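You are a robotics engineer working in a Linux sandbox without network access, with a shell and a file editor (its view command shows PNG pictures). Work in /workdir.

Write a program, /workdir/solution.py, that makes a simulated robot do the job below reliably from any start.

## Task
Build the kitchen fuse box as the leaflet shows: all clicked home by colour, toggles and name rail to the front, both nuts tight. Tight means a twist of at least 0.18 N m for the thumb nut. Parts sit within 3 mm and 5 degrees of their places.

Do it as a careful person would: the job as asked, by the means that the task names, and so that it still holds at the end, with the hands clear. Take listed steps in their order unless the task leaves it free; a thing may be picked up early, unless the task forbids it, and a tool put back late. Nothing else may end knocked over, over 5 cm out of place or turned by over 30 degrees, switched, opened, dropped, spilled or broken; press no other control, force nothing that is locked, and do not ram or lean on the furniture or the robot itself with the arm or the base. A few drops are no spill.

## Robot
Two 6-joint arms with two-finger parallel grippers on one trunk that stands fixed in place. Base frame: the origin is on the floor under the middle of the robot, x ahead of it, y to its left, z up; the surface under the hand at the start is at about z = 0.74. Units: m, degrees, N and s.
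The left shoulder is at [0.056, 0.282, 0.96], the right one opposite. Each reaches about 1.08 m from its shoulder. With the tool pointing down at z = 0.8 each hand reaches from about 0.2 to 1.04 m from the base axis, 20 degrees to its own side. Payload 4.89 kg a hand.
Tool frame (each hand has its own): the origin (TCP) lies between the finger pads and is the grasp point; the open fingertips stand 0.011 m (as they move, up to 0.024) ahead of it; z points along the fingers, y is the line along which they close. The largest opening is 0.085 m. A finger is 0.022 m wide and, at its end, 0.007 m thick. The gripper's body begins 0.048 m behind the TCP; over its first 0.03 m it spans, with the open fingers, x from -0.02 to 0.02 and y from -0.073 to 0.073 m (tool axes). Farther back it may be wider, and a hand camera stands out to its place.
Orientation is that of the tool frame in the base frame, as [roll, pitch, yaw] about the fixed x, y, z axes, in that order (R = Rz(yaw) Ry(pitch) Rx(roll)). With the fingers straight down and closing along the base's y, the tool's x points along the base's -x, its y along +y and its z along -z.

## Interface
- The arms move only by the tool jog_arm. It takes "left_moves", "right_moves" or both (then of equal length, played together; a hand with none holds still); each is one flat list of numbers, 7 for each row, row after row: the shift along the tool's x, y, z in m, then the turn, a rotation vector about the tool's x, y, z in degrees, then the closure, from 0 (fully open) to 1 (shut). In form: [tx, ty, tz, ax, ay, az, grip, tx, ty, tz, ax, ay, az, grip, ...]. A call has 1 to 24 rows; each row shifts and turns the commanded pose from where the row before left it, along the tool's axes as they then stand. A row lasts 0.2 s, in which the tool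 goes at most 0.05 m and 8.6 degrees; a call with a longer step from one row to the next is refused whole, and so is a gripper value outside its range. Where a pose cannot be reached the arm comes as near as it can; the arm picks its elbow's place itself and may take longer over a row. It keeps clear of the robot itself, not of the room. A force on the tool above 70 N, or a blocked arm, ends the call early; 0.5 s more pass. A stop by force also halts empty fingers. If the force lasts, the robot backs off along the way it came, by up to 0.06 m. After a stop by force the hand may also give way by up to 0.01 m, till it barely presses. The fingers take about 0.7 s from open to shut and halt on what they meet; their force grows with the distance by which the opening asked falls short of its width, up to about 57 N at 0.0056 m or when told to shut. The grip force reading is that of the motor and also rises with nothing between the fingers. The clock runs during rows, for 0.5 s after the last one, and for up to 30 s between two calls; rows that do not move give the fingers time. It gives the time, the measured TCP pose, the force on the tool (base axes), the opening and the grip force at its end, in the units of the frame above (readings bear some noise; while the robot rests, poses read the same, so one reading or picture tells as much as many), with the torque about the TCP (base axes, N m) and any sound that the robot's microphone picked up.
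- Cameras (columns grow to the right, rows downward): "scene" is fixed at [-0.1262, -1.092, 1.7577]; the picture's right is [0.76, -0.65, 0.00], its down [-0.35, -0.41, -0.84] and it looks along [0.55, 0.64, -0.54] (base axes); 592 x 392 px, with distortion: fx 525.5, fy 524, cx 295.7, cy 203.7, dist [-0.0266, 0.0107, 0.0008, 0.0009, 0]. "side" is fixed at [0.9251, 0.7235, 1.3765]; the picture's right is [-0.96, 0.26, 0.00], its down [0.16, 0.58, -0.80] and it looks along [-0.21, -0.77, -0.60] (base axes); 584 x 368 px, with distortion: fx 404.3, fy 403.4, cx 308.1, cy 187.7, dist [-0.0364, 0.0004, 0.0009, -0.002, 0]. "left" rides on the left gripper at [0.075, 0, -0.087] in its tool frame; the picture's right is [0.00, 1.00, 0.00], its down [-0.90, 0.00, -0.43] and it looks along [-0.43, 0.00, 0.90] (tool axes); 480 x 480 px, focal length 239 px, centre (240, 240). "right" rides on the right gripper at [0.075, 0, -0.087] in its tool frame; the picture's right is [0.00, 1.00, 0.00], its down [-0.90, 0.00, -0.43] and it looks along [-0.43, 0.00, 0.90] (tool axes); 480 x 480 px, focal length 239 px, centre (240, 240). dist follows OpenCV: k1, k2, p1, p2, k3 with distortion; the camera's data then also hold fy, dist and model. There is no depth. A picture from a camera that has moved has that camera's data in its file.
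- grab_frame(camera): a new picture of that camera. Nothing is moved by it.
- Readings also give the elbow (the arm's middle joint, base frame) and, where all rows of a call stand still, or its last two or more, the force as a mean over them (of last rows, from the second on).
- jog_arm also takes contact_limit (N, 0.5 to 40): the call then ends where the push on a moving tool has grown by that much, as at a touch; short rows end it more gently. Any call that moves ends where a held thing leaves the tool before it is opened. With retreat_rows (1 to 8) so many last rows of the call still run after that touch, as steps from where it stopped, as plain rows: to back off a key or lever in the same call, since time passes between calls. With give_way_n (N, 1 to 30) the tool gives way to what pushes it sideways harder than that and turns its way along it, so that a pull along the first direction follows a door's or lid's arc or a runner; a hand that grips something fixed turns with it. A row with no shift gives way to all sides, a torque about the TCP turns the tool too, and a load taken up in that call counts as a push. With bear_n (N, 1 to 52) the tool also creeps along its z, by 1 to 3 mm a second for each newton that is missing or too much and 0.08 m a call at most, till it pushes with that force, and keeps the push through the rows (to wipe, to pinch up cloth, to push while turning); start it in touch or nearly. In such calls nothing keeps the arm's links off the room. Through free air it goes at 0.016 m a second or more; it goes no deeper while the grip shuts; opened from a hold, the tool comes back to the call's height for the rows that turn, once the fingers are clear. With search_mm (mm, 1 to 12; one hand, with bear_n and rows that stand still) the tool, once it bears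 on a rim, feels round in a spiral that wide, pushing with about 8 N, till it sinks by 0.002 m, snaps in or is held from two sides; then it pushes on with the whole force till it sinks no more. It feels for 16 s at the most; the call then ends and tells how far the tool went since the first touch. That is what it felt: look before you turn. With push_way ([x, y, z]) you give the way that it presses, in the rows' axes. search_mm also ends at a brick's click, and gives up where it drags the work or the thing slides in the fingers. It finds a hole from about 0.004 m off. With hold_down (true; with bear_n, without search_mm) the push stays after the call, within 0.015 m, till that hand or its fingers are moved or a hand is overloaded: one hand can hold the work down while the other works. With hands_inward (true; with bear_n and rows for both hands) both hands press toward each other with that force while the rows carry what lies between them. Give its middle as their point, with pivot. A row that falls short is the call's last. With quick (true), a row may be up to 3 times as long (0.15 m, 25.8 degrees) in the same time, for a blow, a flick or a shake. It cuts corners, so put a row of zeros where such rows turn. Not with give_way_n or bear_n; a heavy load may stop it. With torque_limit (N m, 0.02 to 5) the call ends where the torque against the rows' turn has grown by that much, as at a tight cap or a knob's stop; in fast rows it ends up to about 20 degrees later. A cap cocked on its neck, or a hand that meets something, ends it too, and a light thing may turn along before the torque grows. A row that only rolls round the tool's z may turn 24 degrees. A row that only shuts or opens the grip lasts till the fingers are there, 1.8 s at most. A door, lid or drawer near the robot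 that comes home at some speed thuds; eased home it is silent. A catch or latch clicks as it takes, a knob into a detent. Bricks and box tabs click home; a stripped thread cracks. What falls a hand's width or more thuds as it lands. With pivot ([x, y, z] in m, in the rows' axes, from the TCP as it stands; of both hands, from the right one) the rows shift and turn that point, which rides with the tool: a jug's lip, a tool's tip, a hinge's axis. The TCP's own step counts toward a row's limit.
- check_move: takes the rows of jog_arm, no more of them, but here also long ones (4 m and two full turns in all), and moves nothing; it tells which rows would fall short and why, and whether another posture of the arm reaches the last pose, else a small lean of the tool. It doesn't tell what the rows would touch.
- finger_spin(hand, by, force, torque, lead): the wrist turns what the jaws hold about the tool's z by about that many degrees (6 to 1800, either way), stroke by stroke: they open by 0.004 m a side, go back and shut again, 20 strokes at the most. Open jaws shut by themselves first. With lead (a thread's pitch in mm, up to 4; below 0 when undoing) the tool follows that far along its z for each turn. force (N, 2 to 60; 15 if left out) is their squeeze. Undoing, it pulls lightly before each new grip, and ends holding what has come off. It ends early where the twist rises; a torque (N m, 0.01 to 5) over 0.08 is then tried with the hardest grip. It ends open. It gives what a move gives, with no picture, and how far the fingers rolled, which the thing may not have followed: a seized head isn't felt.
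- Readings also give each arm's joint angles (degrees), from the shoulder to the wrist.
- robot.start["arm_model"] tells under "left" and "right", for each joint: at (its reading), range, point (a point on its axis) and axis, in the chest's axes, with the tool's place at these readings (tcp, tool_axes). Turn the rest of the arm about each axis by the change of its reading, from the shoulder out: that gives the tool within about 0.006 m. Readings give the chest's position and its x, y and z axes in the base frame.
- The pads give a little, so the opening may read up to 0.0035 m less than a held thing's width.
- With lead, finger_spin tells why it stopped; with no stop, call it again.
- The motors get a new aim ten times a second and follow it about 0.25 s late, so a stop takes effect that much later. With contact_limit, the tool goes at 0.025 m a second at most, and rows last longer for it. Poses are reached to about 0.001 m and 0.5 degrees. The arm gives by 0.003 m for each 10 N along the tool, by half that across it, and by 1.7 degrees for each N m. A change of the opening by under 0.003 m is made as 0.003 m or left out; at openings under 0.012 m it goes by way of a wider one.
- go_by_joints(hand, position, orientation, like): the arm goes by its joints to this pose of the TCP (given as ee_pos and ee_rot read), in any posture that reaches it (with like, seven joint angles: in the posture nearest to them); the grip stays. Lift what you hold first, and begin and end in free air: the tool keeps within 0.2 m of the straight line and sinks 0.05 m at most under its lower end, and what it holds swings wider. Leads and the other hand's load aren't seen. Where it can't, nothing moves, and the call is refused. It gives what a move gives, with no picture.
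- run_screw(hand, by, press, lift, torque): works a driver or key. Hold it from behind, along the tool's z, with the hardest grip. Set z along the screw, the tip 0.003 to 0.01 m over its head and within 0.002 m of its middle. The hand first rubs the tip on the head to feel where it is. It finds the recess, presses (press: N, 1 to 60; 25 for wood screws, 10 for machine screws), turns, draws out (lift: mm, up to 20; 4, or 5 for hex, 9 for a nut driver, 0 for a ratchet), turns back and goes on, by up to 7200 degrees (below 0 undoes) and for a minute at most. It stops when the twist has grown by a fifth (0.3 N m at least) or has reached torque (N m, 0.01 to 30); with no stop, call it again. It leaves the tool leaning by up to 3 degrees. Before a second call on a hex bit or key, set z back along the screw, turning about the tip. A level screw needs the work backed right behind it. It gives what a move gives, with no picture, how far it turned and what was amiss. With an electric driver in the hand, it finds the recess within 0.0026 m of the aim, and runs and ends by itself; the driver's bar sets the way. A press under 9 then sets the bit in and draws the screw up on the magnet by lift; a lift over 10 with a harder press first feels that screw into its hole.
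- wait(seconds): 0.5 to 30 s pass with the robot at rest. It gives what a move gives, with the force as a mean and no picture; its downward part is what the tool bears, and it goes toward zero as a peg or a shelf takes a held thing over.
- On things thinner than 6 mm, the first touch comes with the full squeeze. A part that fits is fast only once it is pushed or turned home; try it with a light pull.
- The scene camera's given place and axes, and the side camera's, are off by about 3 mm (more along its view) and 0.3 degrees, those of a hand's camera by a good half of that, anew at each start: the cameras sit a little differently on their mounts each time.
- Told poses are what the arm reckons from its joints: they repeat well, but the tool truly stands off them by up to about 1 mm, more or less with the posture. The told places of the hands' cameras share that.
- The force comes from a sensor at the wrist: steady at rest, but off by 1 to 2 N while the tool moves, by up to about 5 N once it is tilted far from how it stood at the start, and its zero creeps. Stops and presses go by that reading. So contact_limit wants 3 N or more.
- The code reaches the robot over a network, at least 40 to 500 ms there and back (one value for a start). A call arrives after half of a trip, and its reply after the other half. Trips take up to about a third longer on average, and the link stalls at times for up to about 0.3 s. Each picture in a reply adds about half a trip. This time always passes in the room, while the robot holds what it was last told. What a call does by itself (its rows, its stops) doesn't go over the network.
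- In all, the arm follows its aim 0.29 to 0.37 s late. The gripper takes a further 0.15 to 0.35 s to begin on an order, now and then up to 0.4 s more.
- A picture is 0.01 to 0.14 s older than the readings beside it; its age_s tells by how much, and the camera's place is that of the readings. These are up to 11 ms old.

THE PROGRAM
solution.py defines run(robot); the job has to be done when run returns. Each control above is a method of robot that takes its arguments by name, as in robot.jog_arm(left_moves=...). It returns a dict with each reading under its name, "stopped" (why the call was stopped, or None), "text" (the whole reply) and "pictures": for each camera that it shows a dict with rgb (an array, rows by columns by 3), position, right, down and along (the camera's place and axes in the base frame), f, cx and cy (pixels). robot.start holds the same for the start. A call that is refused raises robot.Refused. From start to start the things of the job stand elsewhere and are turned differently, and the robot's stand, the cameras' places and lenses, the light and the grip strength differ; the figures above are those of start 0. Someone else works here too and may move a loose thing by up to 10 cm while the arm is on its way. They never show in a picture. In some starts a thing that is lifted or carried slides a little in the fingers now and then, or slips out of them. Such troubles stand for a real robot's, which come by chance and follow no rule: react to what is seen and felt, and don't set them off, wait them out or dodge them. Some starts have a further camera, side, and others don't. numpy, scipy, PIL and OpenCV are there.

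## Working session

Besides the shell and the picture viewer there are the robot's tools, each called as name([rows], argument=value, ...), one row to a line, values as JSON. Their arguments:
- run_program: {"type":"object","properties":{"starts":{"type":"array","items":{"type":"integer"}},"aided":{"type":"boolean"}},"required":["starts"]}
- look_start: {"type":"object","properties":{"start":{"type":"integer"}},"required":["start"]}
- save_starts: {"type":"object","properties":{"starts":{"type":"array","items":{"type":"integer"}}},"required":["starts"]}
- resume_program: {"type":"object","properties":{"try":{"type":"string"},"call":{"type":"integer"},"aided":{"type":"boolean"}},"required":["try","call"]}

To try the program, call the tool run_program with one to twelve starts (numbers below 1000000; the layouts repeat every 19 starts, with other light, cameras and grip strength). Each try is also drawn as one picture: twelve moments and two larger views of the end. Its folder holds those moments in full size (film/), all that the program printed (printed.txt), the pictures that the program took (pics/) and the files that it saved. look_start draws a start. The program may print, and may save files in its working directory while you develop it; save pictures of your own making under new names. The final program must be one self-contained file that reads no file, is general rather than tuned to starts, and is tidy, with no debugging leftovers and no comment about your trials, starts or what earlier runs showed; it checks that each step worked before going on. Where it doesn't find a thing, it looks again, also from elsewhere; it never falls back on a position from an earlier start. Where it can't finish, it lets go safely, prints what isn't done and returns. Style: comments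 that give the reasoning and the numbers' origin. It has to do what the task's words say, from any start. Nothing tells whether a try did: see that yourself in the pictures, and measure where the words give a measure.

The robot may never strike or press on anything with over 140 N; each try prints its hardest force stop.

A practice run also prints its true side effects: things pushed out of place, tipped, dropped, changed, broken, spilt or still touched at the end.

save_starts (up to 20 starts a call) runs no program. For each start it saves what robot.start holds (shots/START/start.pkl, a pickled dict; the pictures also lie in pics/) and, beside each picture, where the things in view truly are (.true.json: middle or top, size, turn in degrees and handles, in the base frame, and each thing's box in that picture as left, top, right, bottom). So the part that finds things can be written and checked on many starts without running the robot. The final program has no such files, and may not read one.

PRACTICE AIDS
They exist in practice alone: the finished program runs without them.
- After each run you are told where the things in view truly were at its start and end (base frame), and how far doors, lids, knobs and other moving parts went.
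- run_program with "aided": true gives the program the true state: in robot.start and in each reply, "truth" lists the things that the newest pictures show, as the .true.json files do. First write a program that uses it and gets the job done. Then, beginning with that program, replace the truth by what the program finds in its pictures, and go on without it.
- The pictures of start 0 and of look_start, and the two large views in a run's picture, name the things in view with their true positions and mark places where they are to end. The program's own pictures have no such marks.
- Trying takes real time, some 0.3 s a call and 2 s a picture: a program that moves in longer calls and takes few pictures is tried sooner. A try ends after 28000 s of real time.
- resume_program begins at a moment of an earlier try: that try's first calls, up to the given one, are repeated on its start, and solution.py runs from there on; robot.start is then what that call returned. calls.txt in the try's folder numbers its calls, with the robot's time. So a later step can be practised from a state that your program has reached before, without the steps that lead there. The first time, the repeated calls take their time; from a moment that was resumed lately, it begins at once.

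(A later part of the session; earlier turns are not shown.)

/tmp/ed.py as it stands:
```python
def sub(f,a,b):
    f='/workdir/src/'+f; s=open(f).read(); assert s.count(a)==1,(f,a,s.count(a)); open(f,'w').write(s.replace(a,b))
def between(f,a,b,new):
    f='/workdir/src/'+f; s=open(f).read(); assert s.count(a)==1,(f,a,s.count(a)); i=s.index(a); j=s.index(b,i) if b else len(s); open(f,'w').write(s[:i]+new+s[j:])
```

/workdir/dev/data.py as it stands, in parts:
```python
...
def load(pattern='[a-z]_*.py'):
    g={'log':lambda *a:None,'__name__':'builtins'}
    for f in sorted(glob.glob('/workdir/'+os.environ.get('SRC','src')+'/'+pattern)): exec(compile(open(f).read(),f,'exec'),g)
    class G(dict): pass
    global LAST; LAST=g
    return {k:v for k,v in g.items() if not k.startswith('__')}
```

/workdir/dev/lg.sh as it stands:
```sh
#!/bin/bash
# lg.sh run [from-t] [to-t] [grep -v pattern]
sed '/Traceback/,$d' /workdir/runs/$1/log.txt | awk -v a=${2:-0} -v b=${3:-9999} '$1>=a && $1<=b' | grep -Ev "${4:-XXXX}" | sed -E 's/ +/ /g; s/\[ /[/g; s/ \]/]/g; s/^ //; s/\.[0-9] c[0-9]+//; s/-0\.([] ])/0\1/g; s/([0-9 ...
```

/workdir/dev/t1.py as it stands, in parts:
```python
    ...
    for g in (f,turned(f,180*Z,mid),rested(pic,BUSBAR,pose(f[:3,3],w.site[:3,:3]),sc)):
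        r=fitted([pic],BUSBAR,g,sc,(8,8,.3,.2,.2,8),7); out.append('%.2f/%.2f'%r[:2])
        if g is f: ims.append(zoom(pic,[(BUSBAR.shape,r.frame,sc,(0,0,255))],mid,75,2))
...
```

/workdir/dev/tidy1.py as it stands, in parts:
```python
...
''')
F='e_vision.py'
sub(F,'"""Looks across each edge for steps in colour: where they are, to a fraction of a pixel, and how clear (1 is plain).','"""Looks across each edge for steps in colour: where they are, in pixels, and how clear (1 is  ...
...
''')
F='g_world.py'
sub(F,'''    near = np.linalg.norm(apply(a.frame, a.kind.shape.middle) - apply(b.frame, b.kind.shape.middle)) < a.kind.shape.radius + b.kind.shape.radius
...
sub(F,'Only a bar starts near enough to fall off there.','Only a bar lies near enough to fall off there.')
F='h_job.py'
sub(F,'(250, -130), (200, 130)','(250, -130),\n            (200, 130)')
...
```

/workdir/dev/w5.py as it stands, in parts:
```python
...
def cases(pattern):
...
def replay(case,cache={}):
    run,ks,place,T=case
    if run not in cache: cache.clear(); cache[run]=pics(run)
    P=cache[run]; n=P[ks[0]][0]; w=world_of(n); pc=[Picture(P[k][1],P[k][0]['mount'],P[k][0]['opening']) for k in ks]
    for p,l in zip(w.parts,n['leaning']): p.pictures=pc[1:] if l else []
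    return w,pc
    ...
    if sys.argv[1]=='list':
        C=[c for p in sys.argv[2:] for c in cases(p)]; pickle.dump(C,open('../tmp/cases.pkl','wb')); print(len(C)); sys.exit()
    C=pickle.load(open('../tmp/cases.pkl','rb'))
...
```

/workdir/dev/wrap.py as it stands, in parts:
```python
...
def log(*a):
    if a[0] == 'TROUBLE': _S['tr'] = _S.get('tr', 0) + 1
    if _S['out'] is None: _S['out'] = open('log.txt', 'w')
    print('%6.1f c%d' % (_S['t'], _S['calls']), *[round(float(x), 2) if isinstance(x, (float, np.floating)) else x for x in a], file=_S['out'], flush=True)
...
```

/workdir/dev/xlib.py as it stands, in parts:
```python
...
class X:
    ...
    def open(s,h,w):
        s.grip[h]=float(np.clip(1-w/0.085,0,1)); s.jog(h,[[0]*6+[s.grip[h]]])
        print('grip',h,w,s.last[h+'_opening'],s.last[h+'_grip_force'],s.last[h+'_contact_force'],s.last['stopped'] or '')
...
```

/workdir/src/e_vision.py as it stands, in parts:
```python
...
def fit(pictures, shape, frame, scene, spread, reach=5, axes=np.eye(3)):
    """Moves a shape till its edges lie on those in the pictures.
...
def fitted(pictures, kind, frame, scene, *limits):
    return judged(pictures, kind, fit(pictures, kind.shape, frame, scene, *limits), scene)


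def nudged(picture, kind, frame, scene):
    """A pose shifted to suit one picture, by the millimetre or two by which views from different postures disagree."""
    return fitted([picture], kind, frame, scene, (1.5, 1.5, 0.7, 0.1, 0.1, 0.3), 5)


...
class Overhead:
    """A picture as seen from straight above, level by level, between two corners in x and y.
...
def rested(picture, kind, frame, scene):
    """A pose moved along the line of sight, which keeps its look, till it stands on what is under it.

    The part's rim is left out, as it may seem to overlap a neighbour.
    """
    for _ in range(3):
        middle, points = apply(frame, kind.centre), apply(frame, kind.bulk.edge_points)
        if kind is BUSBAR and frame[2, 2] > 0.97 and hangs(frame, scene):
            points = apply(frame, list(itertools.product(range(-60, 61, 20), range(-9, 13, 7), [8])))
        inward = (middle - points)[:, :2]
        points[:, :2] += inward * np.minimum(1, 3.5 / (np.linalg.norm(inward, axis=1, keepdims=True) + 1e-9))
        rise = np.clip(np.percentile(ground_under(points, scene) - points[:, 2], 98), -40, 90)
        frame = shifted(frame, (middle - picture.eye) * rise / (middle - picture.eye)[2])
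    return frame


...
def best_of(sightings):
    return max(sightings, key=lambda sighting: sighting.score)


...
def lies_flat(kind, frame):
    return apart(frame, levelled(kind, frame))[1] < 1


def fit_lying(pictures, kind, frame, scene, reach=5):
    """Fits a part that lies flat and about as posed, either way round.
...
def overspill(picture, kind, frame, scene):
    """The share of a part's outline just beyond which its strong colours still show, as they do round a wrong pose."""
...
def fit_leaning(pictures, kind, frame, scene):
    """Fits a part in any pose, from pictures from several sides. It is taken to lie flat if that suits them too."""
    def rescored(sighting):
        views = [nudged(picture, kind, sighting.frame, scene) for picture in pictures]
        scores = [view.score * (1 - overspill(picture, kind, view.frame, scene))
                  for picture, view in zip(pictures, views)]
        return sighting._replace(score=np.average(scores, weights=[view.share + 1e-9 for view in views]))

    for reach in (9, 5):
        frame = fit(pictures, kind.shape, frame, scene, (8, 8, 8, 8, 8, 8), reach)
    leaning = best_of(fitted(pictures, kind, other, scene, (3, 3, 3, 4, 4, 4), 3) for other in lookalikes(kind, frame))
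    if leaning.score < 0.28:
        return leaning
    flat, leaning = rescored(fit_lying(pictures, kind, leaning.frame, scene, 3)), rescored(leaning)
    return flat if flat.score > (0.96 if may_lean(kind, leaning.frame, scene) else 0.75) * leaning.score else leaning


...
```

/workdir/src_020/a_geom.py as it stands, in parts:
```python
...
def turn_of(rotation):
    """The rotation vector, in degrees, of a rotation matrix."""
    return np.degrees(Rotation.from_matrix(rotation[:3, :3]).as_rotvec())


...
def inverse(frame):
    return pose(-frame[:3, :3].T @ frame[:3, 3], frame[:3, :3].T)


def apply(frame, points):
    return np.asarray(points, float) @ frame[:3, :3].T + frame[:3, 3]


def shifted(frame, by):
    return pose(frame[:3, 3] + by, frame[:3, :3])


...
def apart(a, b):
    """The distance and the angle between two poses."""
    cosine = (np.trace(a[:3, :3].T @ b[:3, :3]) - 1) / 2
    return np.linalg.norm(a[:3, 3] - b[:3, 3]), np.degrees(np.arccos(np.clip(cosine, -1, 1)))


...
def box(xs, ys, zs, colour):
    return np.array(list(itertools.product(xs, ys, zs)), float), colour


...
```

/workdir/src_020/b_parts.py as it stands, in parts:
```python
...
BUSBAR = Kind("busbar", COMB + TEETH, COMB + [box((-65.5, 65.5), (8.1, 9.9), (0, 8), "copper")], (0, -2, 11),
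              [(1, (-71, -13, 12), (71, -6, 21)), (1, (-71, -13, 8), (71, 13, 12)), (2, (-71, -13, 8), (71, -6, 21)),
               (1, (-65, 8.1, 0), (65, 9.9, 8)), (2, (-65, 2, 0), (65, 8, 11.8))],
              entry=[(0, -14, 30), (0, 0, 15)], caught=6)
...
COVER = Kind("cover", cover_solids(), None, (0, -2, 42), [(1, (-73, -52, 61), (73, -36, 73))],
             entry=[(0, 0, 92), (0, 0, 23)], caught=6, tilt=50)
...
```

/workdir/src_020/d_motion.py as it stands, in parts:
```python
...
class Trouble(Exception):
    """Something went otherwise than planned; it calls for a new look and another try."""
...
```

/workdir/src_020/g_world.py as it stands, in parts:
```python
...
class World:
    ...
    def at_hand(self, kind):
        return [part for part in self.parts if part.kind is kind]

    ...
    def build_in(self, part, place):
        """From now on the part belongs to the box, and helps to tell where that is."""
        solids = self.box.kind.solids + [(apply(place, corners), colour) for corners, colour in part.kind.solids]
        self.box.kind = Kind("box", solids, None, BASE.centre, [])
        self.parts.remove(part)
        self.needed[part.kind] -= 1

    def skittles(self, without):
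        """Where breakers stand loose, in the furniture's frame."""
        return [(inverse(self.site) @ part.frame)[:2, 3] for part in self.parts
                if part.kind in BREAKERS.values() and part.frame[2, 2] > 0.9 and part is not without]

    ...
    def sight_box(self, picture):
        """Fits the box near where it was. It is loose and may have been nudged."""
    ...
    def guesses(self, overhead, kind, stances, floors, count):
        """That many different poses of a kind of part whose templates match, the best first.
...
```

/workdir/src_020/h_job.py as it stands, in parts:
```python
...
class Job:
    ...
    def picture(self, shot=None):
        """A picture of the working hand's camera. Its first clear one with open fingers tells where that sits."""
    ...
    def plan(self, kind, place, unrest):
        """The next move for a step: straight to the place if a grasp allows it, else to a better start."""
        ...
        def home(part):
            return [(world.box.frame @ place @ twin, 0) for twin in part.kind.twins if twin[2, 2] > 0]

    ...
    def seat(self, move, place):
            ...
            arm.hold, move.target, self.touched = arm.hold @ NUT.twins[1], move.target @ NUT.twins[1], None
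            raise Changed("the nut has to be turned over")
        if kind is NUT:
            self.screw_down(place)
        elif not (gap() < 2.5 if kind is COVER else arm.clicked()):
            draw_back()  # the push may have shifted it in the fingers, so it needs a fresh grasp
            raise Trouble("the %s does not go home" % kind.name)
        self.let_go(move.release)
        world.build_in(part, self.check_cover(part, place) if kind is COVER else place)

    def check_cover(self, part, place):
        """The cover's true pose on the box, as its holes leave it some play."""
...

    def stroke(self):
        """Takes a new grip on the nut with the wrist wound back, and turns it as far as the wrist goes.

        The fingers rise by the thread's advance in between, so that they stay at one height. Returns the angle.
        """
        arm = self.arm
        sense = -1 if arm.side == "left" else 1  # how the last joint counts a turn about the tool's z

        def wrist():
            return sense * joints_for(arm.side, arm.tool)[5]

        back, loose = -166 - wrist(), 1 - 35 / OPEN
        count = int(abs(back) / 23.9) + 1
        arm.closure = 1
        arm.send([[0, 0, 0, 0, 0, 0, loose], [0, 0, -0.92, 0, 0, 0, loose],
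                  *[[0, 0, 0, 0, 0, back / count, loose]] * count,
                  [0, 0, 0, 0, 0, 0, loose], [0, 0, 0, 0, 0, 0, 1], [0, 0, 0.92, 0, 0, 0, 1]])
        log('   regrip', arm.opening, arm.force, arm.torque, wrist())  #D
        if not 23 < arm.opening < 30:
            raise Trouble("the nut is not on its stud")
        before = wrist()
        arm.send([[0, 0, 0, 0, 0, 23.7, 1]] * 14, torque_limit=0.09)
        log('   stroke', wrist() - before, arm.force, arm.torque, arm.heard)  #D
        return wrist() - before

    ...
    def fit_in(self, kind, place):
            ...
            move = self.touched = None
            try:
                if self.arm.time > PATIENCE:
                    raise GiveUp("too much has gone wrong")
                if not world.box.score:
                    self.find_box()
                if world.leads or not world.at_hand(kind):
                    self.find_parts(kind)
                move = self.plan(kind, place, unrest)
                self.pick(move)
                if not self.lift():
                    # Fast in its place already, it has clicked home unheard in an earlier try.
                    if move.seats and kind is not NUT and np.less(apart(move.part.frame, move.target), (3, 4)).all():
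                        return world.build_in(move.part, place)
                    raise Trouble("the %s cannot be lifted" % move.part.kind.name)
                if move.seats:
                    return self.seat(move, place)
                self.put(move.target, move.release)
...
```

```bash
cd /workdir/dev; export OMP_NUM_THREADS=1 OPENBLAS_NUM_THREADS=1; cat > b4.py <<'E'
from w5 import *
C=pickle.load(open('../tmp/cases.pkl','rb'))
def resc(pictures,kind,frame,scene):
    V=[nudged(p,kind,frame,scene) for p in pictures]; return ' '.join('%.2f/%.2f'%(v.score,overspill(p,kind,v.frame,scene)) for p,v in zip(pictures,V))
for i in eval('['+sys.argv[1]+']'):
    w,pc=replay(C[i]); run,ks,place,T=C[i]; _,c,tilt=[t for t in T if t[0]=='busbar'][0]
    b=w.sight_box(pc[0])
    if b.share>.6 and b.score>.5: w.box.frame=b.frame
    scene=w.scene(); o=Overhead(pc[0],place-170,place+170,scene); print(i,tilt,apply(inverse(w.site),c))
    d=lambda f:'%s %s'%(f[2,:3],apply(f,BUSBAR.shape.middle)-c)
    for f in w.guesses(o,BUSBAR,range(5),(-5,30,75),10)[:5]:
        s,_,g=fit_leaning(pc,BUSBAR,f,scene); v=fit_lying(pc,BUSBAR,f,scene,7)
        print(' ',d(f),'-> %.2f'%s,d(g),'| flat %.2f'%v.score,d(v.frame),resc(pc,BUSBAR,v.frame,scene))
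E
python b4.py 66,72,100,89
```

```text
66 20 [  -3.9 -124.4    7.3]
  [0.  0.4 0.9] [-3.6  0.5 -0.4] -> 0.44 [0.  0.4 0.9] [-3.3  0.8 -0.4] | flat 0.67 [-0.   0.4  0.9] [ 0.   0.5 -0.7] 0.18/0.51 0.82/0.01 0.87/0.01 0.55/0.01
  [ 0.  -0.9  0.4] [10.5  2.8  5.7] -> 0.19 [-0.  -1.   0.1] [ 3.2 -0.1 16.6] | flat 0.25 [-0.  -0.9  0.4] [2.2 0.2 5.8] 0.33/0.35 0.32/0.45 0.39/0.53 0.38/0.07
  [ 0.  -0.4 -0.9] [ 0.5  0.2 -0.5] -> 0.26 [ 0.  -0.7 -0.8] [-0.9  0.5 -1.3] | flat 0.30 [ 0.  -0.4 -0.9] [-1.9  0.6 -0.4] 0.28/0.03 0.42/0.12 0.48/0.04 0.14/0.44
  [0. 1. 0.] [6.4 0.3 5.7] -> 0.22 [ 0.2  1.  -0.2] [5.7 3.7 3.7] | flat 0.15 [-0.  1.  0.] [1.3 0.2 5.8] 0.28/0.57 0.14/0.71 0.18/0.69 0.22/0.44
  [0. 0. 1.] [2.  3.1 3.2] -> 0.41 [0. 0. 1.] [-2.3  0.6  3.3] | flat 0.42 [0. 0. 1.] [-2.3  0.6  3.3] 0.44/0.19 0.46/0.00 0.35/0.00 0.48/0.03
72 20 [  3.  -55.6  33.3]
  [ 0.  -0.9  0.4] [ 5.5 -3.2  5.7] -> 0.56 [ 0.  -0.9  0.4] [  8.   -0.5 -10.9] | flat 0.27 [-0.  -0.9  0.4] [-3.2  4.9  5.7] 0.25/0.49 0.24/0.49 0.24/0.53 0.49/0.03
  [0. 0. 1.] [-0.8  1.4 -4.8] -> 0.63 [-0. -0.  1.] [-0.  -0.2  4.4] | flat 0.37 [0. 0. 1.] [-0.6 -0.3 -4.8] 0.71/0.00 0.48/0.00 0.45/0.06 0.46/0.00
  [ 0.  -0.4 -0.9] [ 0.5 -5.4 -0.5] -> 0.28 [-0.  -0.6 -0.8] [ 1.5 -0.4 -0.1] | flat 0.24 [-0.  -0.4 -0.9] [ 5.9 -0.7 -0.4] 0.21/0.74 0.49/0.66 0.48/0.70 0.09/0.47
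  [0.  0.4 0.9] [-1.3  5.7 -0.3] -> 0.60 [0.  0.1 1. ] [ 0.7 -0.1  2.1] | flat 0.79 [0.  0.4 0.9] [ 1.5 -0.4 -0.5] 0.78/0.00 0.88/0.00 0.88/0.00 0.64/0.00
  [0. 1. 0.] [ 2.5 -7.6  5.7] -> 0.23 [ 0.   1.  -0.3] [-3.5 -0.5  8.8] | flat 0.18 [-0.  1.  0.] [-2.9 -0.2  5.6] 0.12/0.79 0.22/0.45 0.25/0.45 0.16/0.31
100 90 [  15.  -228.3    2.3]
  [0. 1. 0.] [2.2 0.  0. ] -> 0.24 [-0.1  1.  -0.2] [  7.9   4.  -14.8] | flat 0.69 [ 0.  1. -0.] [0.5 0.6 0.3] 0.75/0.16 0.72/0.05 0.60/0.07 0.74/0.20
  [ 0.  -0.9  0.4] [-5.5  6.9  0. ] -> 0.44 [-0.  -0.9  0.4] [0.9 4.9 0. ] | flat 0.55 [ 0.  -0.9  0.4] [0.8 4.9 0. ] 0.64/0.17 0.19/0.41 0.69/0.22 0.71/0.20
  [0. 0. 1.] [-1.2 -4.1 -2.5] -> 0.32 [-0.  0.  1.] [ 0.  -0.8 -2.5] | flat 0.26 [-0.  0.  1.] [ 0.  -0.8 -2.5] 0.33/0.01 0.20/0.03 0.45/0.06 0.32/0.01
  [ 0.  -0.4 -0.9] [-0.  -6.1 -6.2] -> 0.20 [-0.  -0.6 -0.8] [-0.6 -5.1 -6.9] | flat 0.24 [-0.  -0.4 -0.9] [-1.9 -1.4 -6.2] 0.25/0.06 0.11/0.39 0.23/0.62 0.29/0.03
  [0.  0.4 0.9] [-0.7 -2.5 -6.1] -> 0.36 [-0.   0.4  0.9] [ 0.3 -4.1 -6. ] | flat 0.25 [-0.   0.4  0.9] [ 0.3 -4.1 -6. ] 0.40/0.03 0.22/0.04 0.47/0.04 0.41/0.03
89 132 [ -1.5 -79.1  29.3]
  [ 0.  -0.9  0.4] [ 3.2 -1.7  9.3] -> 0.22 [0.1 0.9 0.3] [ 2.6 -4.6  1.3] | flat 0.15 [-0.  -0.9  0.4] [ 3.3 -1.1  9.3] 0.15/0.57 0.12/0.54 0.20/0.53 0.28/0.16
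  [ 0.  -0.4 -0.9] [ 1.  -1.7  3.1] -> 0.48 [ 0.  -0.4 -0.9] [-2.7 -0.9  2.9] | flat 0.44 [ 0.  -0.4 -0.9] [-2.7 -1.   2.9] 0.50/0.00 0.58/0.10 0.54/0.00 0.39/0.04
  [0. 0. 1.] [-2.5  0.7 -1.2] -> 0.43 [-0.  0.  1.] [ 0.4 -1.6 -1.1] | flat 0.46 [-0.  0.  1.] [ 0.4 -1.7 -1.1] 0.51/0.05 0.53/0.39 0.64/0.02 0.28/0.00
  [0.  0.4 0.9] [-0.9  0.5  3.3] -> 0.45 [-0.   0.4  0.9] [-3.1 -1.8  3.2] | flat 0.35 [-0.   0.4  0.9] [-0.3 -1.4  3.2] 0.45/0.00 0.43/0.00 0.49/0.00 0.18/0.43
  [0. 1. 0.] [ 1.9 -1.8  9.2] -> 0.22 [-0.  -0.9  0.4] [ 5.3 -1.2  9.3] | flat 0.14 [-0.  1. -0.] [ 2.7 -0.5  9.2] 0.22/0.70 0.20/0.63 0.25/0.66 0.49/0.00
```

```bash
cd /workdir/dev; export OMP_NUM_THREADS=1 OPENBLAS_NUM_THREADS=1; python - <<'E'
from ed import *
sub('e_vision.py','''    for reach in (9, 5):
        frame = fit(pictures, kind.shape, frame, scene, (8, 8, 8, 8, 8, 8), reach)
''','''    # A free fit may stray from a good flat pose, so that gets a chance of its own.
    flats = [fit_lying(pictures, kind, frame, scene, 7)] if lies_flat(kind, frame) else []
    for reach in (9, 5):
        frame = fit(pictures, kind.shape, frame, scene, (8, 8, 8, 8, 8, 8), reach)
''')
sub('e_vision.py','''    if leaning.score < 0.28:
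        return leaning
    flat, leaning = rescored(fit_lying(pictures, kind, leaning.frame, scene, 3)), rescored(leaning)
''','''    if best_of(flats + [leaning]).score < 0.28:
        return leaning
    flat, leaning = rescored(best_of(flats + [fit_lying(pictures, kind, leaning.frame, scene, 3)])), rescored(leaning)
''')
E
cat > reg5.sh <<'E'
#!/bin/bash
# reg5.sh tag : all inspect replays -> tmp/w5_tag.txt
cd /workdir/dev; export OMP_NUM_THREADS=1 OPENBLAS_NUM_THREADS=1
python w5.py mod 2 0 > ../tmp/w5a.tmp & python w5.py mod 2 1 > ../tmp/w5b.tmp; wait; sort -n ../tmp/w5a.tmp ../tmp/w5b.tmp > ../tmp/w5_$1.txt
E
chmod +x reg5.sh; (SRC=src_020 ./reg5.sh base; ./reg5.sh h75) > ../tmp/reg.log 2>&1 &
grep -n "SRC" *.py | head -3; cat w6.py
```

```text
data.py:16:    for f in sorted(glob.glob('/workdir/'+os.environ.get('SRC','src')+'/'+pattern)): exec(compile(open(f).read(),f,'exec'),g)
# first survey of clean runs with the present code
from r1 import *
data.LAST["log"]=lambda *a:None
for run in sys.argv[1:]:
    L=int(run.split('start')[1])%19; w=first(run,mounts_of(run)); out=run
    T=[(KIND[t['name']],np.array(t['centre'])*1000) for t in truth_of(L) if t['name'] in KIND]
    for p in w.parts:
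        d=min(np.linalg.norm(apply(p.frame,p.kind.shape.middle)-c) for k,c in T if k is p.kind)
        if d>4.5 or p.score<0.5: out+=f' [{p.kind.name} {p.score:.2f} d{d:.0f}]'
    print(out,[k.name for k in w.missing()],len(w.leads),flush=True)
```

```bash
cd /workdir; dev/lg.sh 020_start315 560 760 "press|pic |contact|gap|review (thumb|earth|neutral|grey|blue|red|yell)|held|carry" | tail -32; sed -n 26,43p src/b_parts.py
```

```text
569 DROP cover [2.38 3.75 66.1] [2 -0.62 63.6]
572 TROUBLE the cover has left the fingers
586 inspect [1.54 0.8] 4
586 box 0.17 1.0 [-0.42 0.98 0.0] [0.01 0.01 0.4]
586 find_box 0.19 1.0 [658.7 50.66 750.7]
586 found cover 0.8 [1.36 1.26 63.5] up [0 0 1]
586 plan cover left seat (0, 0) cost 35 tests 22/872 room 2.9 3.8 zone 0 lean 0 0 w 16.0 32 21 tip [0 -44 67]
619 review cover 0.38 0.9 [-0.4 6.85 6.8] [-0.21 0.0 -0.0]
619 TROUBLE things round the cover are not as they were seen
619 plan cover left seat (0, 0) cost 21 tests 4/872 room 5.9 3.8 zone 0 lean 0 0 w 16.0 25 21 tip [0 -44 64]
623 review cover 0.38 0.9 [-0.13 0.87 0.0] [-0.0 -0.01 0.0]
631 shut 0.0 [-0.73 0.22 3.0]
631 TROUBLE the fingers have missed the cover
646 inspect [-6.5 -1.2] 4
646 box 0.14 1.0 [-0.34 0.54 0.0] [0.01 0 0.1]
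646 find_box 0.15 0.3 [1038.3 75.05 740]
646 found cover 0.8 [1.32 1.25 63.5] up [0 0 1]
646 plan cover left seat (0, 0) cost 43 tests 24/872 room 3.0 3.8 zone 0 lean 0 0 w 16.0 32 21 tip [0 -44 67]
679 review cover 0.36 0.9 [-0.44 6.62 6.8] [-0.14 0.0 -0.0]
679 TROUBLE things round the cover are not as they were seen
696 inspect [1.3 -0.7] 4
696 box 0.15 1.0 [-0.53 0.56 0.0] [-0.01 0 0.0]
696 find_box 0.18 0.5 [988.8 -37.63 740.0]
696 found cover 0.8 [1.41 1.36 63.4] up [0 0 1]
696 plan cover left seat (0, 0) cost 50 tests 30/872 room 3.6 3.8 zone 0 lean 0 0 w 16.0 32 21 tip [4 -44 68.5]
729 review cover 0.46 0.9 [-0.6 -2.38 7] [-0.28 0.1 -0.0]
729 TROUBLE things round the cover are not as they were seen
746 inspect [3.6 -1.2] 4
746 box 0.13 1.0 [-0.82 0.53 0.0] [0 0 0.0]
746 find_box 0.18 0.4 [1009.5 -17.95 740.0]
746 found cover 0.8 [1.32 1.2 63.6] up [0 0 1]
746 plan cover left seat (0, 0) cost 61 tests 20/872 room 3.0 3.8 zone 0 lean 0 0 w 16.0 32 21 tip [-8 -44 67]
    for side, colour in ((-1, "blue"), (1, "green")):
        solids += [box((side * 73, side * 79.7), (-21.8, 21.8), (PLATE, 45.3), "dark"),
                   cylinder(side * STUD_X, 0, 8, (PLATE, 83), "plate", 12),
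                   cylinder(side * STUD_X, 0, 3, (83, STUD_TOP), "steel", 8),
                   box((side * 30, side * 60), (55, 63), print_depth, colour)]
        # A bar's holder: two U-shaped walls, 3 thick and 6 high.
        solids += [box(np.add(xs, side * 45), (48.5, 69.5), (PLATE, 31.4), "wall") for xs in both((35.5, 38.5))]
        solids += [box(np.add(xs, side * 45), np.add(ys, 59), (PLATE, 31.4), "wall")
                   for xs in both((12.2, 35.5)) for ys in both((7.5, 10.5))]
    solids.append(box((-71.7, -36.7), (-71.4, -60.6), print_depth, "white"))
    for i, colour in enumerate(ROW):
        solids.append(box(np.add((-35.7, -18.7), i * PITCH), (-71.4, -60.6), print_depth, colour))
    return solids


def device_solids(half, colour):
    """A breaker or the leakage switch: two feet, a body with the busbar's slot in front, a nose, toggle and screws."""
    xs, nose = (-half, half), half - 0.5
```

```bash
cd /workdir; dev/lg.sh 020_start312 0 330 "press|pic |contact|gap|held|carry|box " | head -60; dev/lg.sh 020_start316 0 345 | grep -B6 -A3 "short"
```

```text
0 LAYOUT 8
3 STEP neutral bar
9 found earth leakage switch 0.8 [162.6 -109.27 17.5] up [1 0 0]
9 found blue breaker 0.7 [269.9 -50.88 36.0] up [0 0 1]
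9 found grey breaker 0.7 [259.97 79.73 36.0] up [0 0 1]
9 found blue breaker 0.7 [189.89 79.8 36.0] up [0 0 1]
9 found grey breaker 0.7 [375.2 -50.96 36.1] up [0 0 1]
9 found red breaker 0.7 [322 -50.88 36.0] up [0 0 1]
9 found neutral bar 0.6 [161.57 166.26 7.0] up [0 1 0]
9 found earth bar 0.6 [-23.76 119.76 7.0] up [0 1 0]
9 found yellow breaker 0.6 [330.16 79.56 36.0] up [0 0 1]
18 found thumb nut 0.6 [-190.2 -39.59 6.9] up [0 0 1]
31 found cover 0.9 [-277.7 91.23 36.6] up [0 0 1]
31 found busbar 0.8 [-316.5 -77.57 23.2] up [0 0 1]
31 found thumb nut 0.7 [-191.2 -99.03 6.9] up [0 0 1]
31 plan earth leakage switch left put (0, 0) cost 17 tests 35/398194 room 5.0 5.0 zone 4 lean 0 0 w 44.0 60 54 tip [-12.5 -36 22]
39 review red breaker 0.63 0.7 [0.9 1.03 0] [-0.03 0.04 0.1]
39 review earth leakage switch 0.78 0.9 [0.42 1.11 0.2] [-37.59 175.9 -0.0]
39 TROUBLE things round the earth leakage switch are not as they were seen
39 plan earth leakage switch left put (0, 0) cost 16 tests 20/397129 room 5.0 5.0 zone 3 lean 0 0 w 44.0 60 54 tip [12.5 36 22]
42 review earth leakage switch 0.80 0.9 [-0.09 0.0 -0.0] [37.6 -175.97 0.0]
42 TROUBLE things round the earth leakage switch are not as they were seen
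54 inspect [167.4 -107.7] 4
54 found earth leakage switch 0.8 [161.5 -108.89 18.0] up [1 0 0]
54 plan earth leakage switch left put (0, 0) cost 21 tests 17/398127 room 5.0 5.0 zone 4 lean 0 0 w 44.0 60 54 tip [-9.5 -36 22]
70 review earth leakage switch 0.76 0.9 [0.27 0.0 -0.3] [0.0 -0.03 0.1]
76 shut 44.0 [-0.4 -0.09 0.3]
84 put [0.6 -0.18 0.1] [0.2 0.4 -1.6]
87 plan neutral bar right put (0, 0) cost 148 tests 33/27579 room 3.5 3.5 zone 2 lean 0 0 w 22.0 38 32 tip [0 -3.5 11]
103 review neutral bar 0.75 1.0 [-0.09 0.27 0.0] [0.0 -0.01 0.1]
109 shut 22.0 [0.1 -0.17 0.2]
123 put [0.44 0.1 -0.5] [0.2 0.2 0.2]
126 plan neutral bar right put (0, 0) cost 112 tests 2/384 room 1.6 2.0 zone 1 lean 40 50 w 70.0 85.0 80 tip [0 1.65 10.3]
136 review neutral bar 0.47 1.0 [0.1 -1.4 -0.0] [0.0 -0.0 -0.1]
143 shut 70.0 [2.54 1.09 0.5]
152 put [0.14 0.2 -0.7] [-1.1 0.3 1.1]
155 plan neutral bar right seat (0, 0) cost 38 tests 23/2436 room 6.0 4.6 zone 0 lean 0 0 w 14.0 30 24 tip [0 0 10.5]
160 review neutral bar 0.62 1.0 [0.5 -0.48 0.0] [0 0 0.1]
166 shut 14.1 [0 0.18 0.6]
179 DROP neutral bar [3.56 2.12 13] [3.8 -0.35 13.1]
182 TROUBLE the neutral bar has left the fingers
196 inspect [-42.56 61.2] 4
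196 found neutral bar 0.5 [-42.71 58.74 40.5] up [0.0 -0.03 1]
196 found neutral bar 0.5 [-42.71 58.74 40.5] up [0.0 -0.03 1]
196 found neutral bar 0.5 [-42.71 58.74 40.5] up [-0.07 0.03 1]
196 plan neutral bar right seat (0, 0) cost 43 tests 33/2990 room 6.0 4.6 zone 0 lean 5 0 w 14.0 30 24 tip [4 0 10.5]
221 review neutral bar 0.55 1.0 [0.38 0.34 0.1] [-0.1 -0.2 -0.1]
228 shut 14.1 [0.41 0.28 0.1]
257 STEP earth bar
257 plan earth bar right put (0, 0) cost 107 tests 60/42465 room 5.0 5.0 zone 1 lean 0 0 w 70.0 85.0 80 tip [0 -2 9]
262 review earth bar 0.77 1.0 [0.0 -0.61 0.0] [-0.0 -0.01 0.9]
268 shut 70.0 [0.19 0.1 1.3]
280 put [0.2 -0.4 -0.3] [0.3 0.3 0]
283 plan earth bar right put (0, 0) cost 97 tests 2/384 room 1.6 2.0 zone 1 lean 40 50 w 70.0 85.0 80 tip [0 1.65 10.3]
286 review earth bar 0.53 1.0 [-0.0 -1.0 -0.0] [0 0 0.3]
293 shut 70.0 [-1.1 0.52 0.5]
303 put [-0.04 0.31 2.1] [3 0.9 1.3]
305 plan earth bar right seat (0, 0) cost 23 tests 72/3916 room 6.0 4.6 zone 0 lean 0 0 w 14.0 30 24 tip [0 0 10.5]
311 review earth bar 0.52 1.0 [0.2 -0.14 0.0] [0 -0.01 0.3]
317 shut 14.1 [0.3 -0.08 0.2]
94 pic 10 right
94 review grey breaker 0.77 1.0 [-0.5 1.95 0.1] [0.04 0.0 -0.1]
94 review yellow breaker 0.68 1.0 [-0.5 -0.67 0.1] [-0.1 0.0 -0.1]
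101 shut 44.8 [0.5 -0.07 0.5]
102 carry (32, 93)
116 DROP yellow breaker [0.35 5.51 25] [0.8 -0.25 24.8]
118 REACH ['right hand out of reach, approached as far as the arm can: row 5 (row 5: joint 3 at its end (1 is at the shoulder); short by 0.015 m and 0.0 degrees)'] [23.76
118 TROUBLE the right hand has fallen short
118 carry None
127 pic 11 right
129 pic 12 right
```

```bash
cd /workdir/dev; python - <<'E'
from ed import *
sub('e_vision.py','''        inward = (middle - points)[:, :2]
''','''        elif kind is COVER:  # what is under it may reach up through its window and holes
            points = points[kind.bulk.edge_points[:, 2] < 1]
        inward = (middle - points)[:, :2]
''')
sub('g_world.py','''    def skittles(self, without):''','''    def build_in_cover(self, cover, place):
        """The same for the cover, if it sits in its place within the play of its holes. Returns whether it does."""
        found = inverse(self.box.frame) @ cover.frame
        log('   cover', (found - place)[:3, 3], turn_of(found))  #D
        sits = np.less(apart(found, place), (4.5, 3)).all()
        if sits:
            self.build_in(cover, shifted(place, (found - place)[:3, 3] * (1, 1, 0)))
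        return sits

    def skittles(self, without):''')
between('h_job.py','''        world.build_in(part, self.check_cover(part, place) if kind is COVER else place)''','''    def stroke(self):''','''        if kind is not COVER:
            return world.build_in(part, place)
        score, _, part.frame = fitted([self.picture()], COVER, part.frame, world.scene(part), (2, 2, 2, 1, 1, 1), 5)
        if score < 0.3 or not world.build_in_cover(part, place):
            raise Trouble("the cover does not sit right")

''')
sub('h_job.py','''                move = self.plan(kind, place, unrest)
''','''                # The cover has no catch: if it has slipped into its place, it is home.
                if kind is COVER and any(world.build_in_cover(part, place) for part in world.at_hand(kind)):
                    return
                move = self.plan(kind, place, unrest)
''')
E
sleep 560; wc -l ../tmp/w5?.tmp
```

```text
  33 ../tmp/w5a.tmp
  34 ../tmp/w5b.tmp
  67 total
```

```bash
cd /workdir; sleep 570; wc -l tmp/w5?.tmp; ls tmp/w5_*; grep -E "BAD|MISSED|EXTRA|LOST" tmp/w5_base.txt
```

```text
  52 tmp/w5a.tmp
  50 tmp/w5b.tmp
 102 total
tmp/w5_base0.txt
tmp/w5_base1.txt
tmp/w5_new0.txt
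tmp/w5_new1.txtgrep: tmp/w5_base.txt: No such file or directory
```

```bash
cd /workdir; sleep 575; wc -l tmp/w5?.tmp
```

```text
  25 tmp/w5a.tmp
  17 tmp/w5b.tmp
  42 total
```

```bash
cd /workdir; grep -E "BAD|MISSED|EXTRA|LOST" tmp/w5_base.txt | cut -c1-200; cat src/f_plan.py | sed -n 1,196p
```

```text
2 228 19  cover(5) 0.81 d2 a1 L;  ['LOST thumb nut', 'LOST thumb nut'] 19s
29 240 12  yellow breaker(90) 0.68 d1 a0; ['EXTRA grey breaker', 'EXTRA blue breaker', 'EXTRA red breaker'] ['LOST grey breaker', 'LOST grey breaker', 'LOST red breaker', 'LOST blue breaker'] 96s
30 240 16  grey breaker(90) MISSED   24s
33 241 17  yellow breaker(67) 0.62 d1 a2 L; ['EXTRA blue breaker'] ['LOST grey breaker', 'LOST red breaker', 'LOST blue breaker'] 119s
34 241 21  blue breaker(70) 0.60 d1 a0 L; grey breaker(90) MISSED red breaker(66) 0.55 d0 a8 L BAD;   98s
39 244 21  cover(6) 0.79 d3 a1 L;  ['LOST thumb nut'] 17s
46 246 30  earth bar(90) 0.87 d6 a90 BAD;   5s
53 304 24  earth bar(0) 0.63 d2 a0; ['EXTRA earth leakage switch'] ['LOST earth leakage switch'] 9s
85 315 44  busbar(20) 0.61 d5 a15 L BAD;   123s
89 316 67  busbar(132) 0.66 d3 a7 L BAD;   37s
90 316 72  busbar(90) MISSED   47s
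100 319 55  busbar(90) MISSED   55s
101 319 88  busbar(90) 0.59 d2 a39 L BAD;   46s
103 320 53  thumb nut(90) MISSED   12s


# ---------------------------------------------------------------------------------------------------- planning
# A part is moved by a grasp that suits both where it lies and where it is to go. Costs are in rough points: a
# grasp from straight above on a broad face costs about 10, a lean of 45 degrees 18 more, a change of hands 30.

STANDOFF = 60  # the hand comes in along its fingers from this far; from there the part is in the picture's middle
RETREAT = 30  # and goes back at least this far when it has let go
HOVER = 22  # a part is lifted and set down straight over this height
OFF_CENTRE = (0, -4, 4, -8, 8, -14, 14, -21, 21)  # where along a face the pads, 22 wide and 37.5 long, may be set


class Grasps:
    """The ways to pinch a kind of part: tool poses in the part's frame, with width, cost and number of the zone."""

    def __init__(self, kind):
        self.kind, self.by_tilt, tools, facts = kind, {}, [], []
        for zone, (axis, low, high) in enumerate(kind.zones):
            size, middle, y = np.subtract(high, low), np.add(low, high) / 2, np.eye(3)[axis]
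            width, counts = size[axis], np.where(y, 1, np.ceil(size / 1.5))
            ticks = [((np.arange(n) + 0.5) / n - 0.5) * s for n, s in zip(counts, size)]
            cells = np.array(list(itertools.product(*ticks)))
            for angle in range(0, 360, 10):
                z = turn(angle * y) @ np.roll(y, 1)
                x, reach = np.cross(y, z), np.abs(z) @ size / 2
                depths = np.arange(3, min(2 * reach, 33) + 0.1, 1.5)
                sides, tips = (a.reshape(-1, 1) for a in np.meshgrid(OFF_CENTRE, depths - reach))
                covered = (np.abs(cells @ x - sides) < 11) & (cells @ z < tips) & (cells @ z > tips - 37.5)
                area = covered.mean(1) * size.prod() / width
                # Weight and push turn a part in the fingers the more, the farther from the pads' patch they act.
                lever = middle + covered @ cells / np.maximum(covered.sum(1, keepdims=True), 1) - kind.centre
                cost = 2500 / np.maximum(area, 1) + 0.7 * np.abs(lever @ x) + 0.15 * np.abs(lever @ z)
                cost += 0.2 * np.abs(sides[:, 0])
                ends = middle + sides * x + tips * z
                corners = np.array([a * x + b * y for a in (-11, 0, 11) for b in (-width / 2 - 3, width / 2 + 3)])
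                free = kind.bulk.distance((ends[:, None] + corners).reshape(-1, 3)).reshape(len(ends), -1).min(1) > 1.4
                for i in np.flatnonzero(free & (area >= 60)):
                    tools += [pose(ends[i] - reach_of_tips(width) * z, np.stack([s * x, s * y, z], 1)) for s in (1, -1)]
                    facts += [(width, cost[i], zone)] * 2
        copies = [pose(rotation=turn(yaw * Z)) for yaw in range(0, 180 if kind.round else 1, 30)]
        self.tools = np.concatenate([copy @ np.array(tools) for copy in copies])
        self.widths, self.costs, self.zones = np.array(facts * len(copies)).T

    def skewed(self, frame, yaw, tilt):
        """The grasps, turned about the fingertips: round the vertical, and so that one finger stands higher."""
        tools, reach = frame @ self.tools, reach_of_tips(self.widths)[:, None]
        tips = tools[:, :3, 3] + reach * tools[:, :3, 2]
        tools[:, :3, :3] = turn(yaw * Z) @ tools[:, :3, :3] @ turn(tilt * X)
        tools[:, :3, 3] = tips - reach * tools[:, :3, 2]
        return inverse(frame) @ tools

    def costs_at(self, frame):
        """What each grasp's lean costs when the part lies in a pose; inf where the hand would meet the ground."""
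        up = tuple(frame[2, :3].round(3))
        if up not in self.by_tilt:
            upward, lowest = np.array([*up, 0]) @ self.tools, np.empty(len(self.tools))
            for width in np.unique(self.widths):
                points, same = hand_points(round(width)), self.widths == width
                lowest[same] = (upward[same, :3] @ points[ConvexHull(points).vertices].T).min(1) + upward[same, 3]
            leans = np.degrees(np.arccos(np.clip(-upward[:, 2], -1, 1)))
            free = (lowest > (self.kind.bulk.corners @ up).min() + 1.3) & (leans < 82)
            self.by_tilt[up] = np.where(free, 0.3 * leans + 0.02 * np.maximum(leans - 30, 0) ** 2, np.inf)
        return self.by_tilt[up]

    def righting_costs(self, frames, uprights, site):
        """For each of some poses in front of the board, about what it costs to bring the part into any upright one."""
        costs = self.costs + self.costs_at(frames[0]) + self.costs_at(uprights[0])
        usable = np.argsort(costs)[:400]
        tools = [np.array(poses)[:, None] @ self.tools[usable] for poses in (frames, uprights)]
        reached = [reachable(side, tools[0], 1.5) & reachable(side, tools[1], 1.5).any(0) for side in ("left", "right")]
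        # A hand whose body, 130 mm behind the TCP, leans over toward the box may well lack room there.
        cramped = (inverse(site) @ tools[0] @ (0, 0, -130, 1))[..., 1] > -160
        return np.where(np.any(reached, 0), costs[usable] + 40 * cramped, np.inf).min(1)


grasps_of = functools.lru_cache(maxsize=None)(Grasps)


def lean_of(tools):
    return np.degrees(np.arccos(np.clip(-tools[..., 2, 2], -1, 1)))


def backed(tool, by):
    return shifted(tool, -by * tool[:3, 2])


def hand_room(side, kind, frame, grasp, width, obstacles, offsets, margins, retreat):
    """The least room round the hand as it takes or leaves a part, and the opening to do that with.

    Shut, the hand moves by the offsets. Open by one of the margins, it moves back along its fingers by the retreat.
    """
    tool, room = frame @ grasp, 6.0
    for stop in [tool, *(shifted(tool, by) for by in offsets), backed(tool, retreat / 2), backed(tool, retreat)]:
        joints = joints_for(side, stop)
        if not in_range(joints, 0.8):
            return 0, None
        room = min(room, room_at(obstacles, *posture(side, joints), hand_points(round(width)), 6))
        if room < 1.3:
            return 0, None
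    best = (0, None)
    for margin in margins:
        opening = min(OPEN, round(width + margin))
        points = hand_points(opening)
        # The part's own edges are tested against the hand too: a corner could hide between the hand's points.
        own = min(kind.bulk.distance(apply(grasp, points)).min(),
                  hand_shape(opening).distance(apply(inverse(grasp), kind.bulk.edge_points)).min())
        others = [obstacles.clearance(apply(backed(tool, by), points), enough=6) for by in range(0, retreat + 1, 10)]
        open_room = min(room, 2 * own, *others)
        if open_room > best[0] + 0.5:
            best = (open_room, opening)
        if open_room >= room:
            break
    return best if best[0] >= 1.3 else (0, None)


@functools.lru_cache(maxsize=None)
def hand_shape(opening):
    return Shape(hand_solids(opening) + CAMERA_BODY, spacing=50)


@dataclasses.dataclass
class Move:
    arm: Arm
    part: "Part"
    approach: np.ndarray  # the tool's pose in the part's frame before the fingers shut
    grasp: np.ndarray  # and after
    width: float
    target: np.ndarray  # the part's pose at the end
    opening: float  # of the fingers before they take the part
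    release: float  # and after they have let go
    seats: bool  # whether the target is the part's place in the box
    cost: float


# Where no hand can come square to a part, it comes askew, and the shutting fingers turn the part.
SKEWS = sorted(itertools.product((0, -10, 10, -20, 20, -32, 32, -45, 45), (0, -10, 10, -20, 20)),
               key=lambda skew: abs(skew[0]) + 1.5 * abs(skew[1]))[1:]


def best_move(arms, busy, part, targets, obstacles, box, unrest, skew):
    """The cheapest move of a part to one of the targets, each a pose and its cost; None if there is none.

    box: its pose, if the targets are the part's place in it. unrest: how much chance is mixed into the costs, so
    that a failed try is not simply repeated.
    """
    kind, grasps, seats, entry = part.kind, grasps_of(part.kind), box is not None, [HOVER * Z]
    if seats:
        entry = np.vstack([np.linspace(*kind.entry[:2], 6), kind.entry[2:]]) @ box[:3, :3].T

    def postures(side, tools):
        return joints_for(side, tools), reachable(side, tools)

    chance = np.random.default_rng(unrest)
    costs = grasps.costs + grasps.costs_at(part.frame) + unrest * chance.random(len(grasps.costs))
    # Askew, the pads meet a part at places that lie apart; more than 26 mm would take those off the pads.
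    approaches = grasps.skewed(part.frame, *skew)
    costs[grasps.widths * np.sin(np.radians(np.hypot(skew[0], 3 * skew[1]).clip(0, 90))) > 26] = np.inf
    if seats:
        # The push that clicks a part home should come along the fingers; a nut needs the tool on its axis. A bar
        # has to be felt into its sharp-edged holder, which is worth setting it upright first.
        leans, most = lean_of(grasps.tools), 11 if kind in BARS and part.frame[2, 2] < 0.9 else 31
        fitting = (leans < 1) & (np.abs(grasps.tools[:, :2, 3]).max(1) < 0.1) if kind.round else leans < most
        costs = np.where(fitting & (grasps.zones == 0), costs + 2 * leans, np.inf)
    options = []
    for a, arm in enumerate(arms):
        usable = np.flatnonzero(costs < np.inf)
        first, reached = postures(arm.side, part.frame @ approaches[usable])
        usable, first = usable[reached], first[reached]
        for t, (target, extra) in enumerate(targets):
            at_target = grasps.costs_at(target) + extra + unrest * chance.random()
            both_ends = at_target[usable] < np.inf
            chosen, start = usable[both_ends], first[both_ends]
            last, reached = postures(arm.side, target @ grasps.tools[chosen])
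            total = (costs[chosen] + at_target[chosen] + (0 if arm is busy else 30)
                     + 0.03 * effort(arm, start) + 0.04 * np.abs(last - start).max(1))
            options.append(np.c_[total, np.full(len(chosen), a), np.full(len(chosen), t), chosen][reached])
    options = np.vstack(options or [np.empty((0, 4))])
    best, best_cost, taking, tests = None, np.inf, {}, 0
    for cost, a, t, i in options[np.argsort(options[:, 0])]:
        if cost >= best_cost or tests > (2500 if best is None else 150):
            break
        arm, target = arms[int(a)], targets[int(t)][0]
        approach, grasp, width = approaches[int(i)], grasps.tools[int(i)], grasps.widths[int(i)]
        if (a, i) not in taking:
            taking[a, i] = hand_room(arm.side, kind, part.frame, approach, width, obstacles, (HOVER / 2 * Z, HOVER * Z),
                                     (16, 9, 26, 38) if any(skew) else (16, 9), STANDOFF)
            tests += 1
        if taking[a, i][0]:
            leaving = hand_room(arm.side, kind, target, grasp, width, obstacles, entry, (10, 5), RETREAT)
            tests += 1
            cost += 30 / taking[a, i][0] + 30 / max(leaving[0], 1e-9) - 10
            if leaving[0] and cost < best_cost:
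                best = Move(arm, part, approach, grasp, width, target, taking[a, i][1], leaving[1], seats, cost)
                best_cost = cost
                best.facts = str(skew) + ' cost %.0f tests %d/%d room %.1f %.1f zone %d' % (cost, tests, len(options), taking[a, i][0], leaving[0], grasps.zones[int(i)])  #D
    return best
```

```bash
cd /workdir; dev/lg.sh 020_start320 600 960 "press|contact|gap|held|carry|box |review (earth|neutral)" | tail -42; sleep 420; wc -l tmp/w5?.tmp
```

```text
621 inspect [-219.7 -31.7] 4
621 found thumb nut 0.5 [-219.2 -31.57 13.3] up [1 0 0]
621 found thumb nut 0.5 [-219.2 -31.57 13.3] up [1 0 0]
621 found thumb nut 0.5 [-219.2 -31.57 13.3] up [1 0 0]
621 plan thumb nut right seat (0, 0) cost 32 tests 8/506 room 6.0 6.0 zone 0 lean 0 0 w 27.0 43 37 tip [0 0 6.5]
632 pic 61 right
632 review thumb nut 0.33 1.0 [0.8 -0.2 -0.2] [0.0 -0.06 0.2]
632 review thumb nut 0.65 1.0 [0.0 -0.2 -0.0] [0 0 0]
632 TROUBLE things round the thumb nut are not as they were seen
637 pic 62 right
640 pic 63 right
642 pic 64 right
645 pic 65 right
645 inspect [-219.2 -31.5] 4
655 pic 66 right
658 pic 67 right
662 pic 68 right
665 pic 69 right
668 pic 70 right
673 pic 71 right
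677 pic 72 right
681 pic 73 right
684 pic 74 right
687 pic 75 right
691 pic 76 right
693 pic 77 right
695 pic 78 right
696 pic 79 right
696 inspect [-140.3 -507.7] 4
700 pic 80 right
702 pic 81 right
704 pic 82 right
706 pic 83 right
706 inspect [130.8 -447.2] 4
706 plan thumb nut right seat (0, 0) cost 30 tests 6/506 room 6.0 6.0 zone 0 lean 0 0 w 27.0 43 37 tip [0 0 6.5]
711 pic 84 right
711 review thumb nut 0.68 1.0 [0.1 -0.2 -0.0] [0 0 0]
717 shut 26.7 [0.34 1.45 0.3]
722 pic 85 right true-est [-0.2 -0.2 -0.3] tilt 0
724 pic 86 right true-est [0.57 0.04 0.3] tilt 0
731 searched [-0.3 0.6 5.2]
742 END cpu 190.83
  35 tmp/w5a.tmp
  40 tmp/w5b.tmp
  75 total
```

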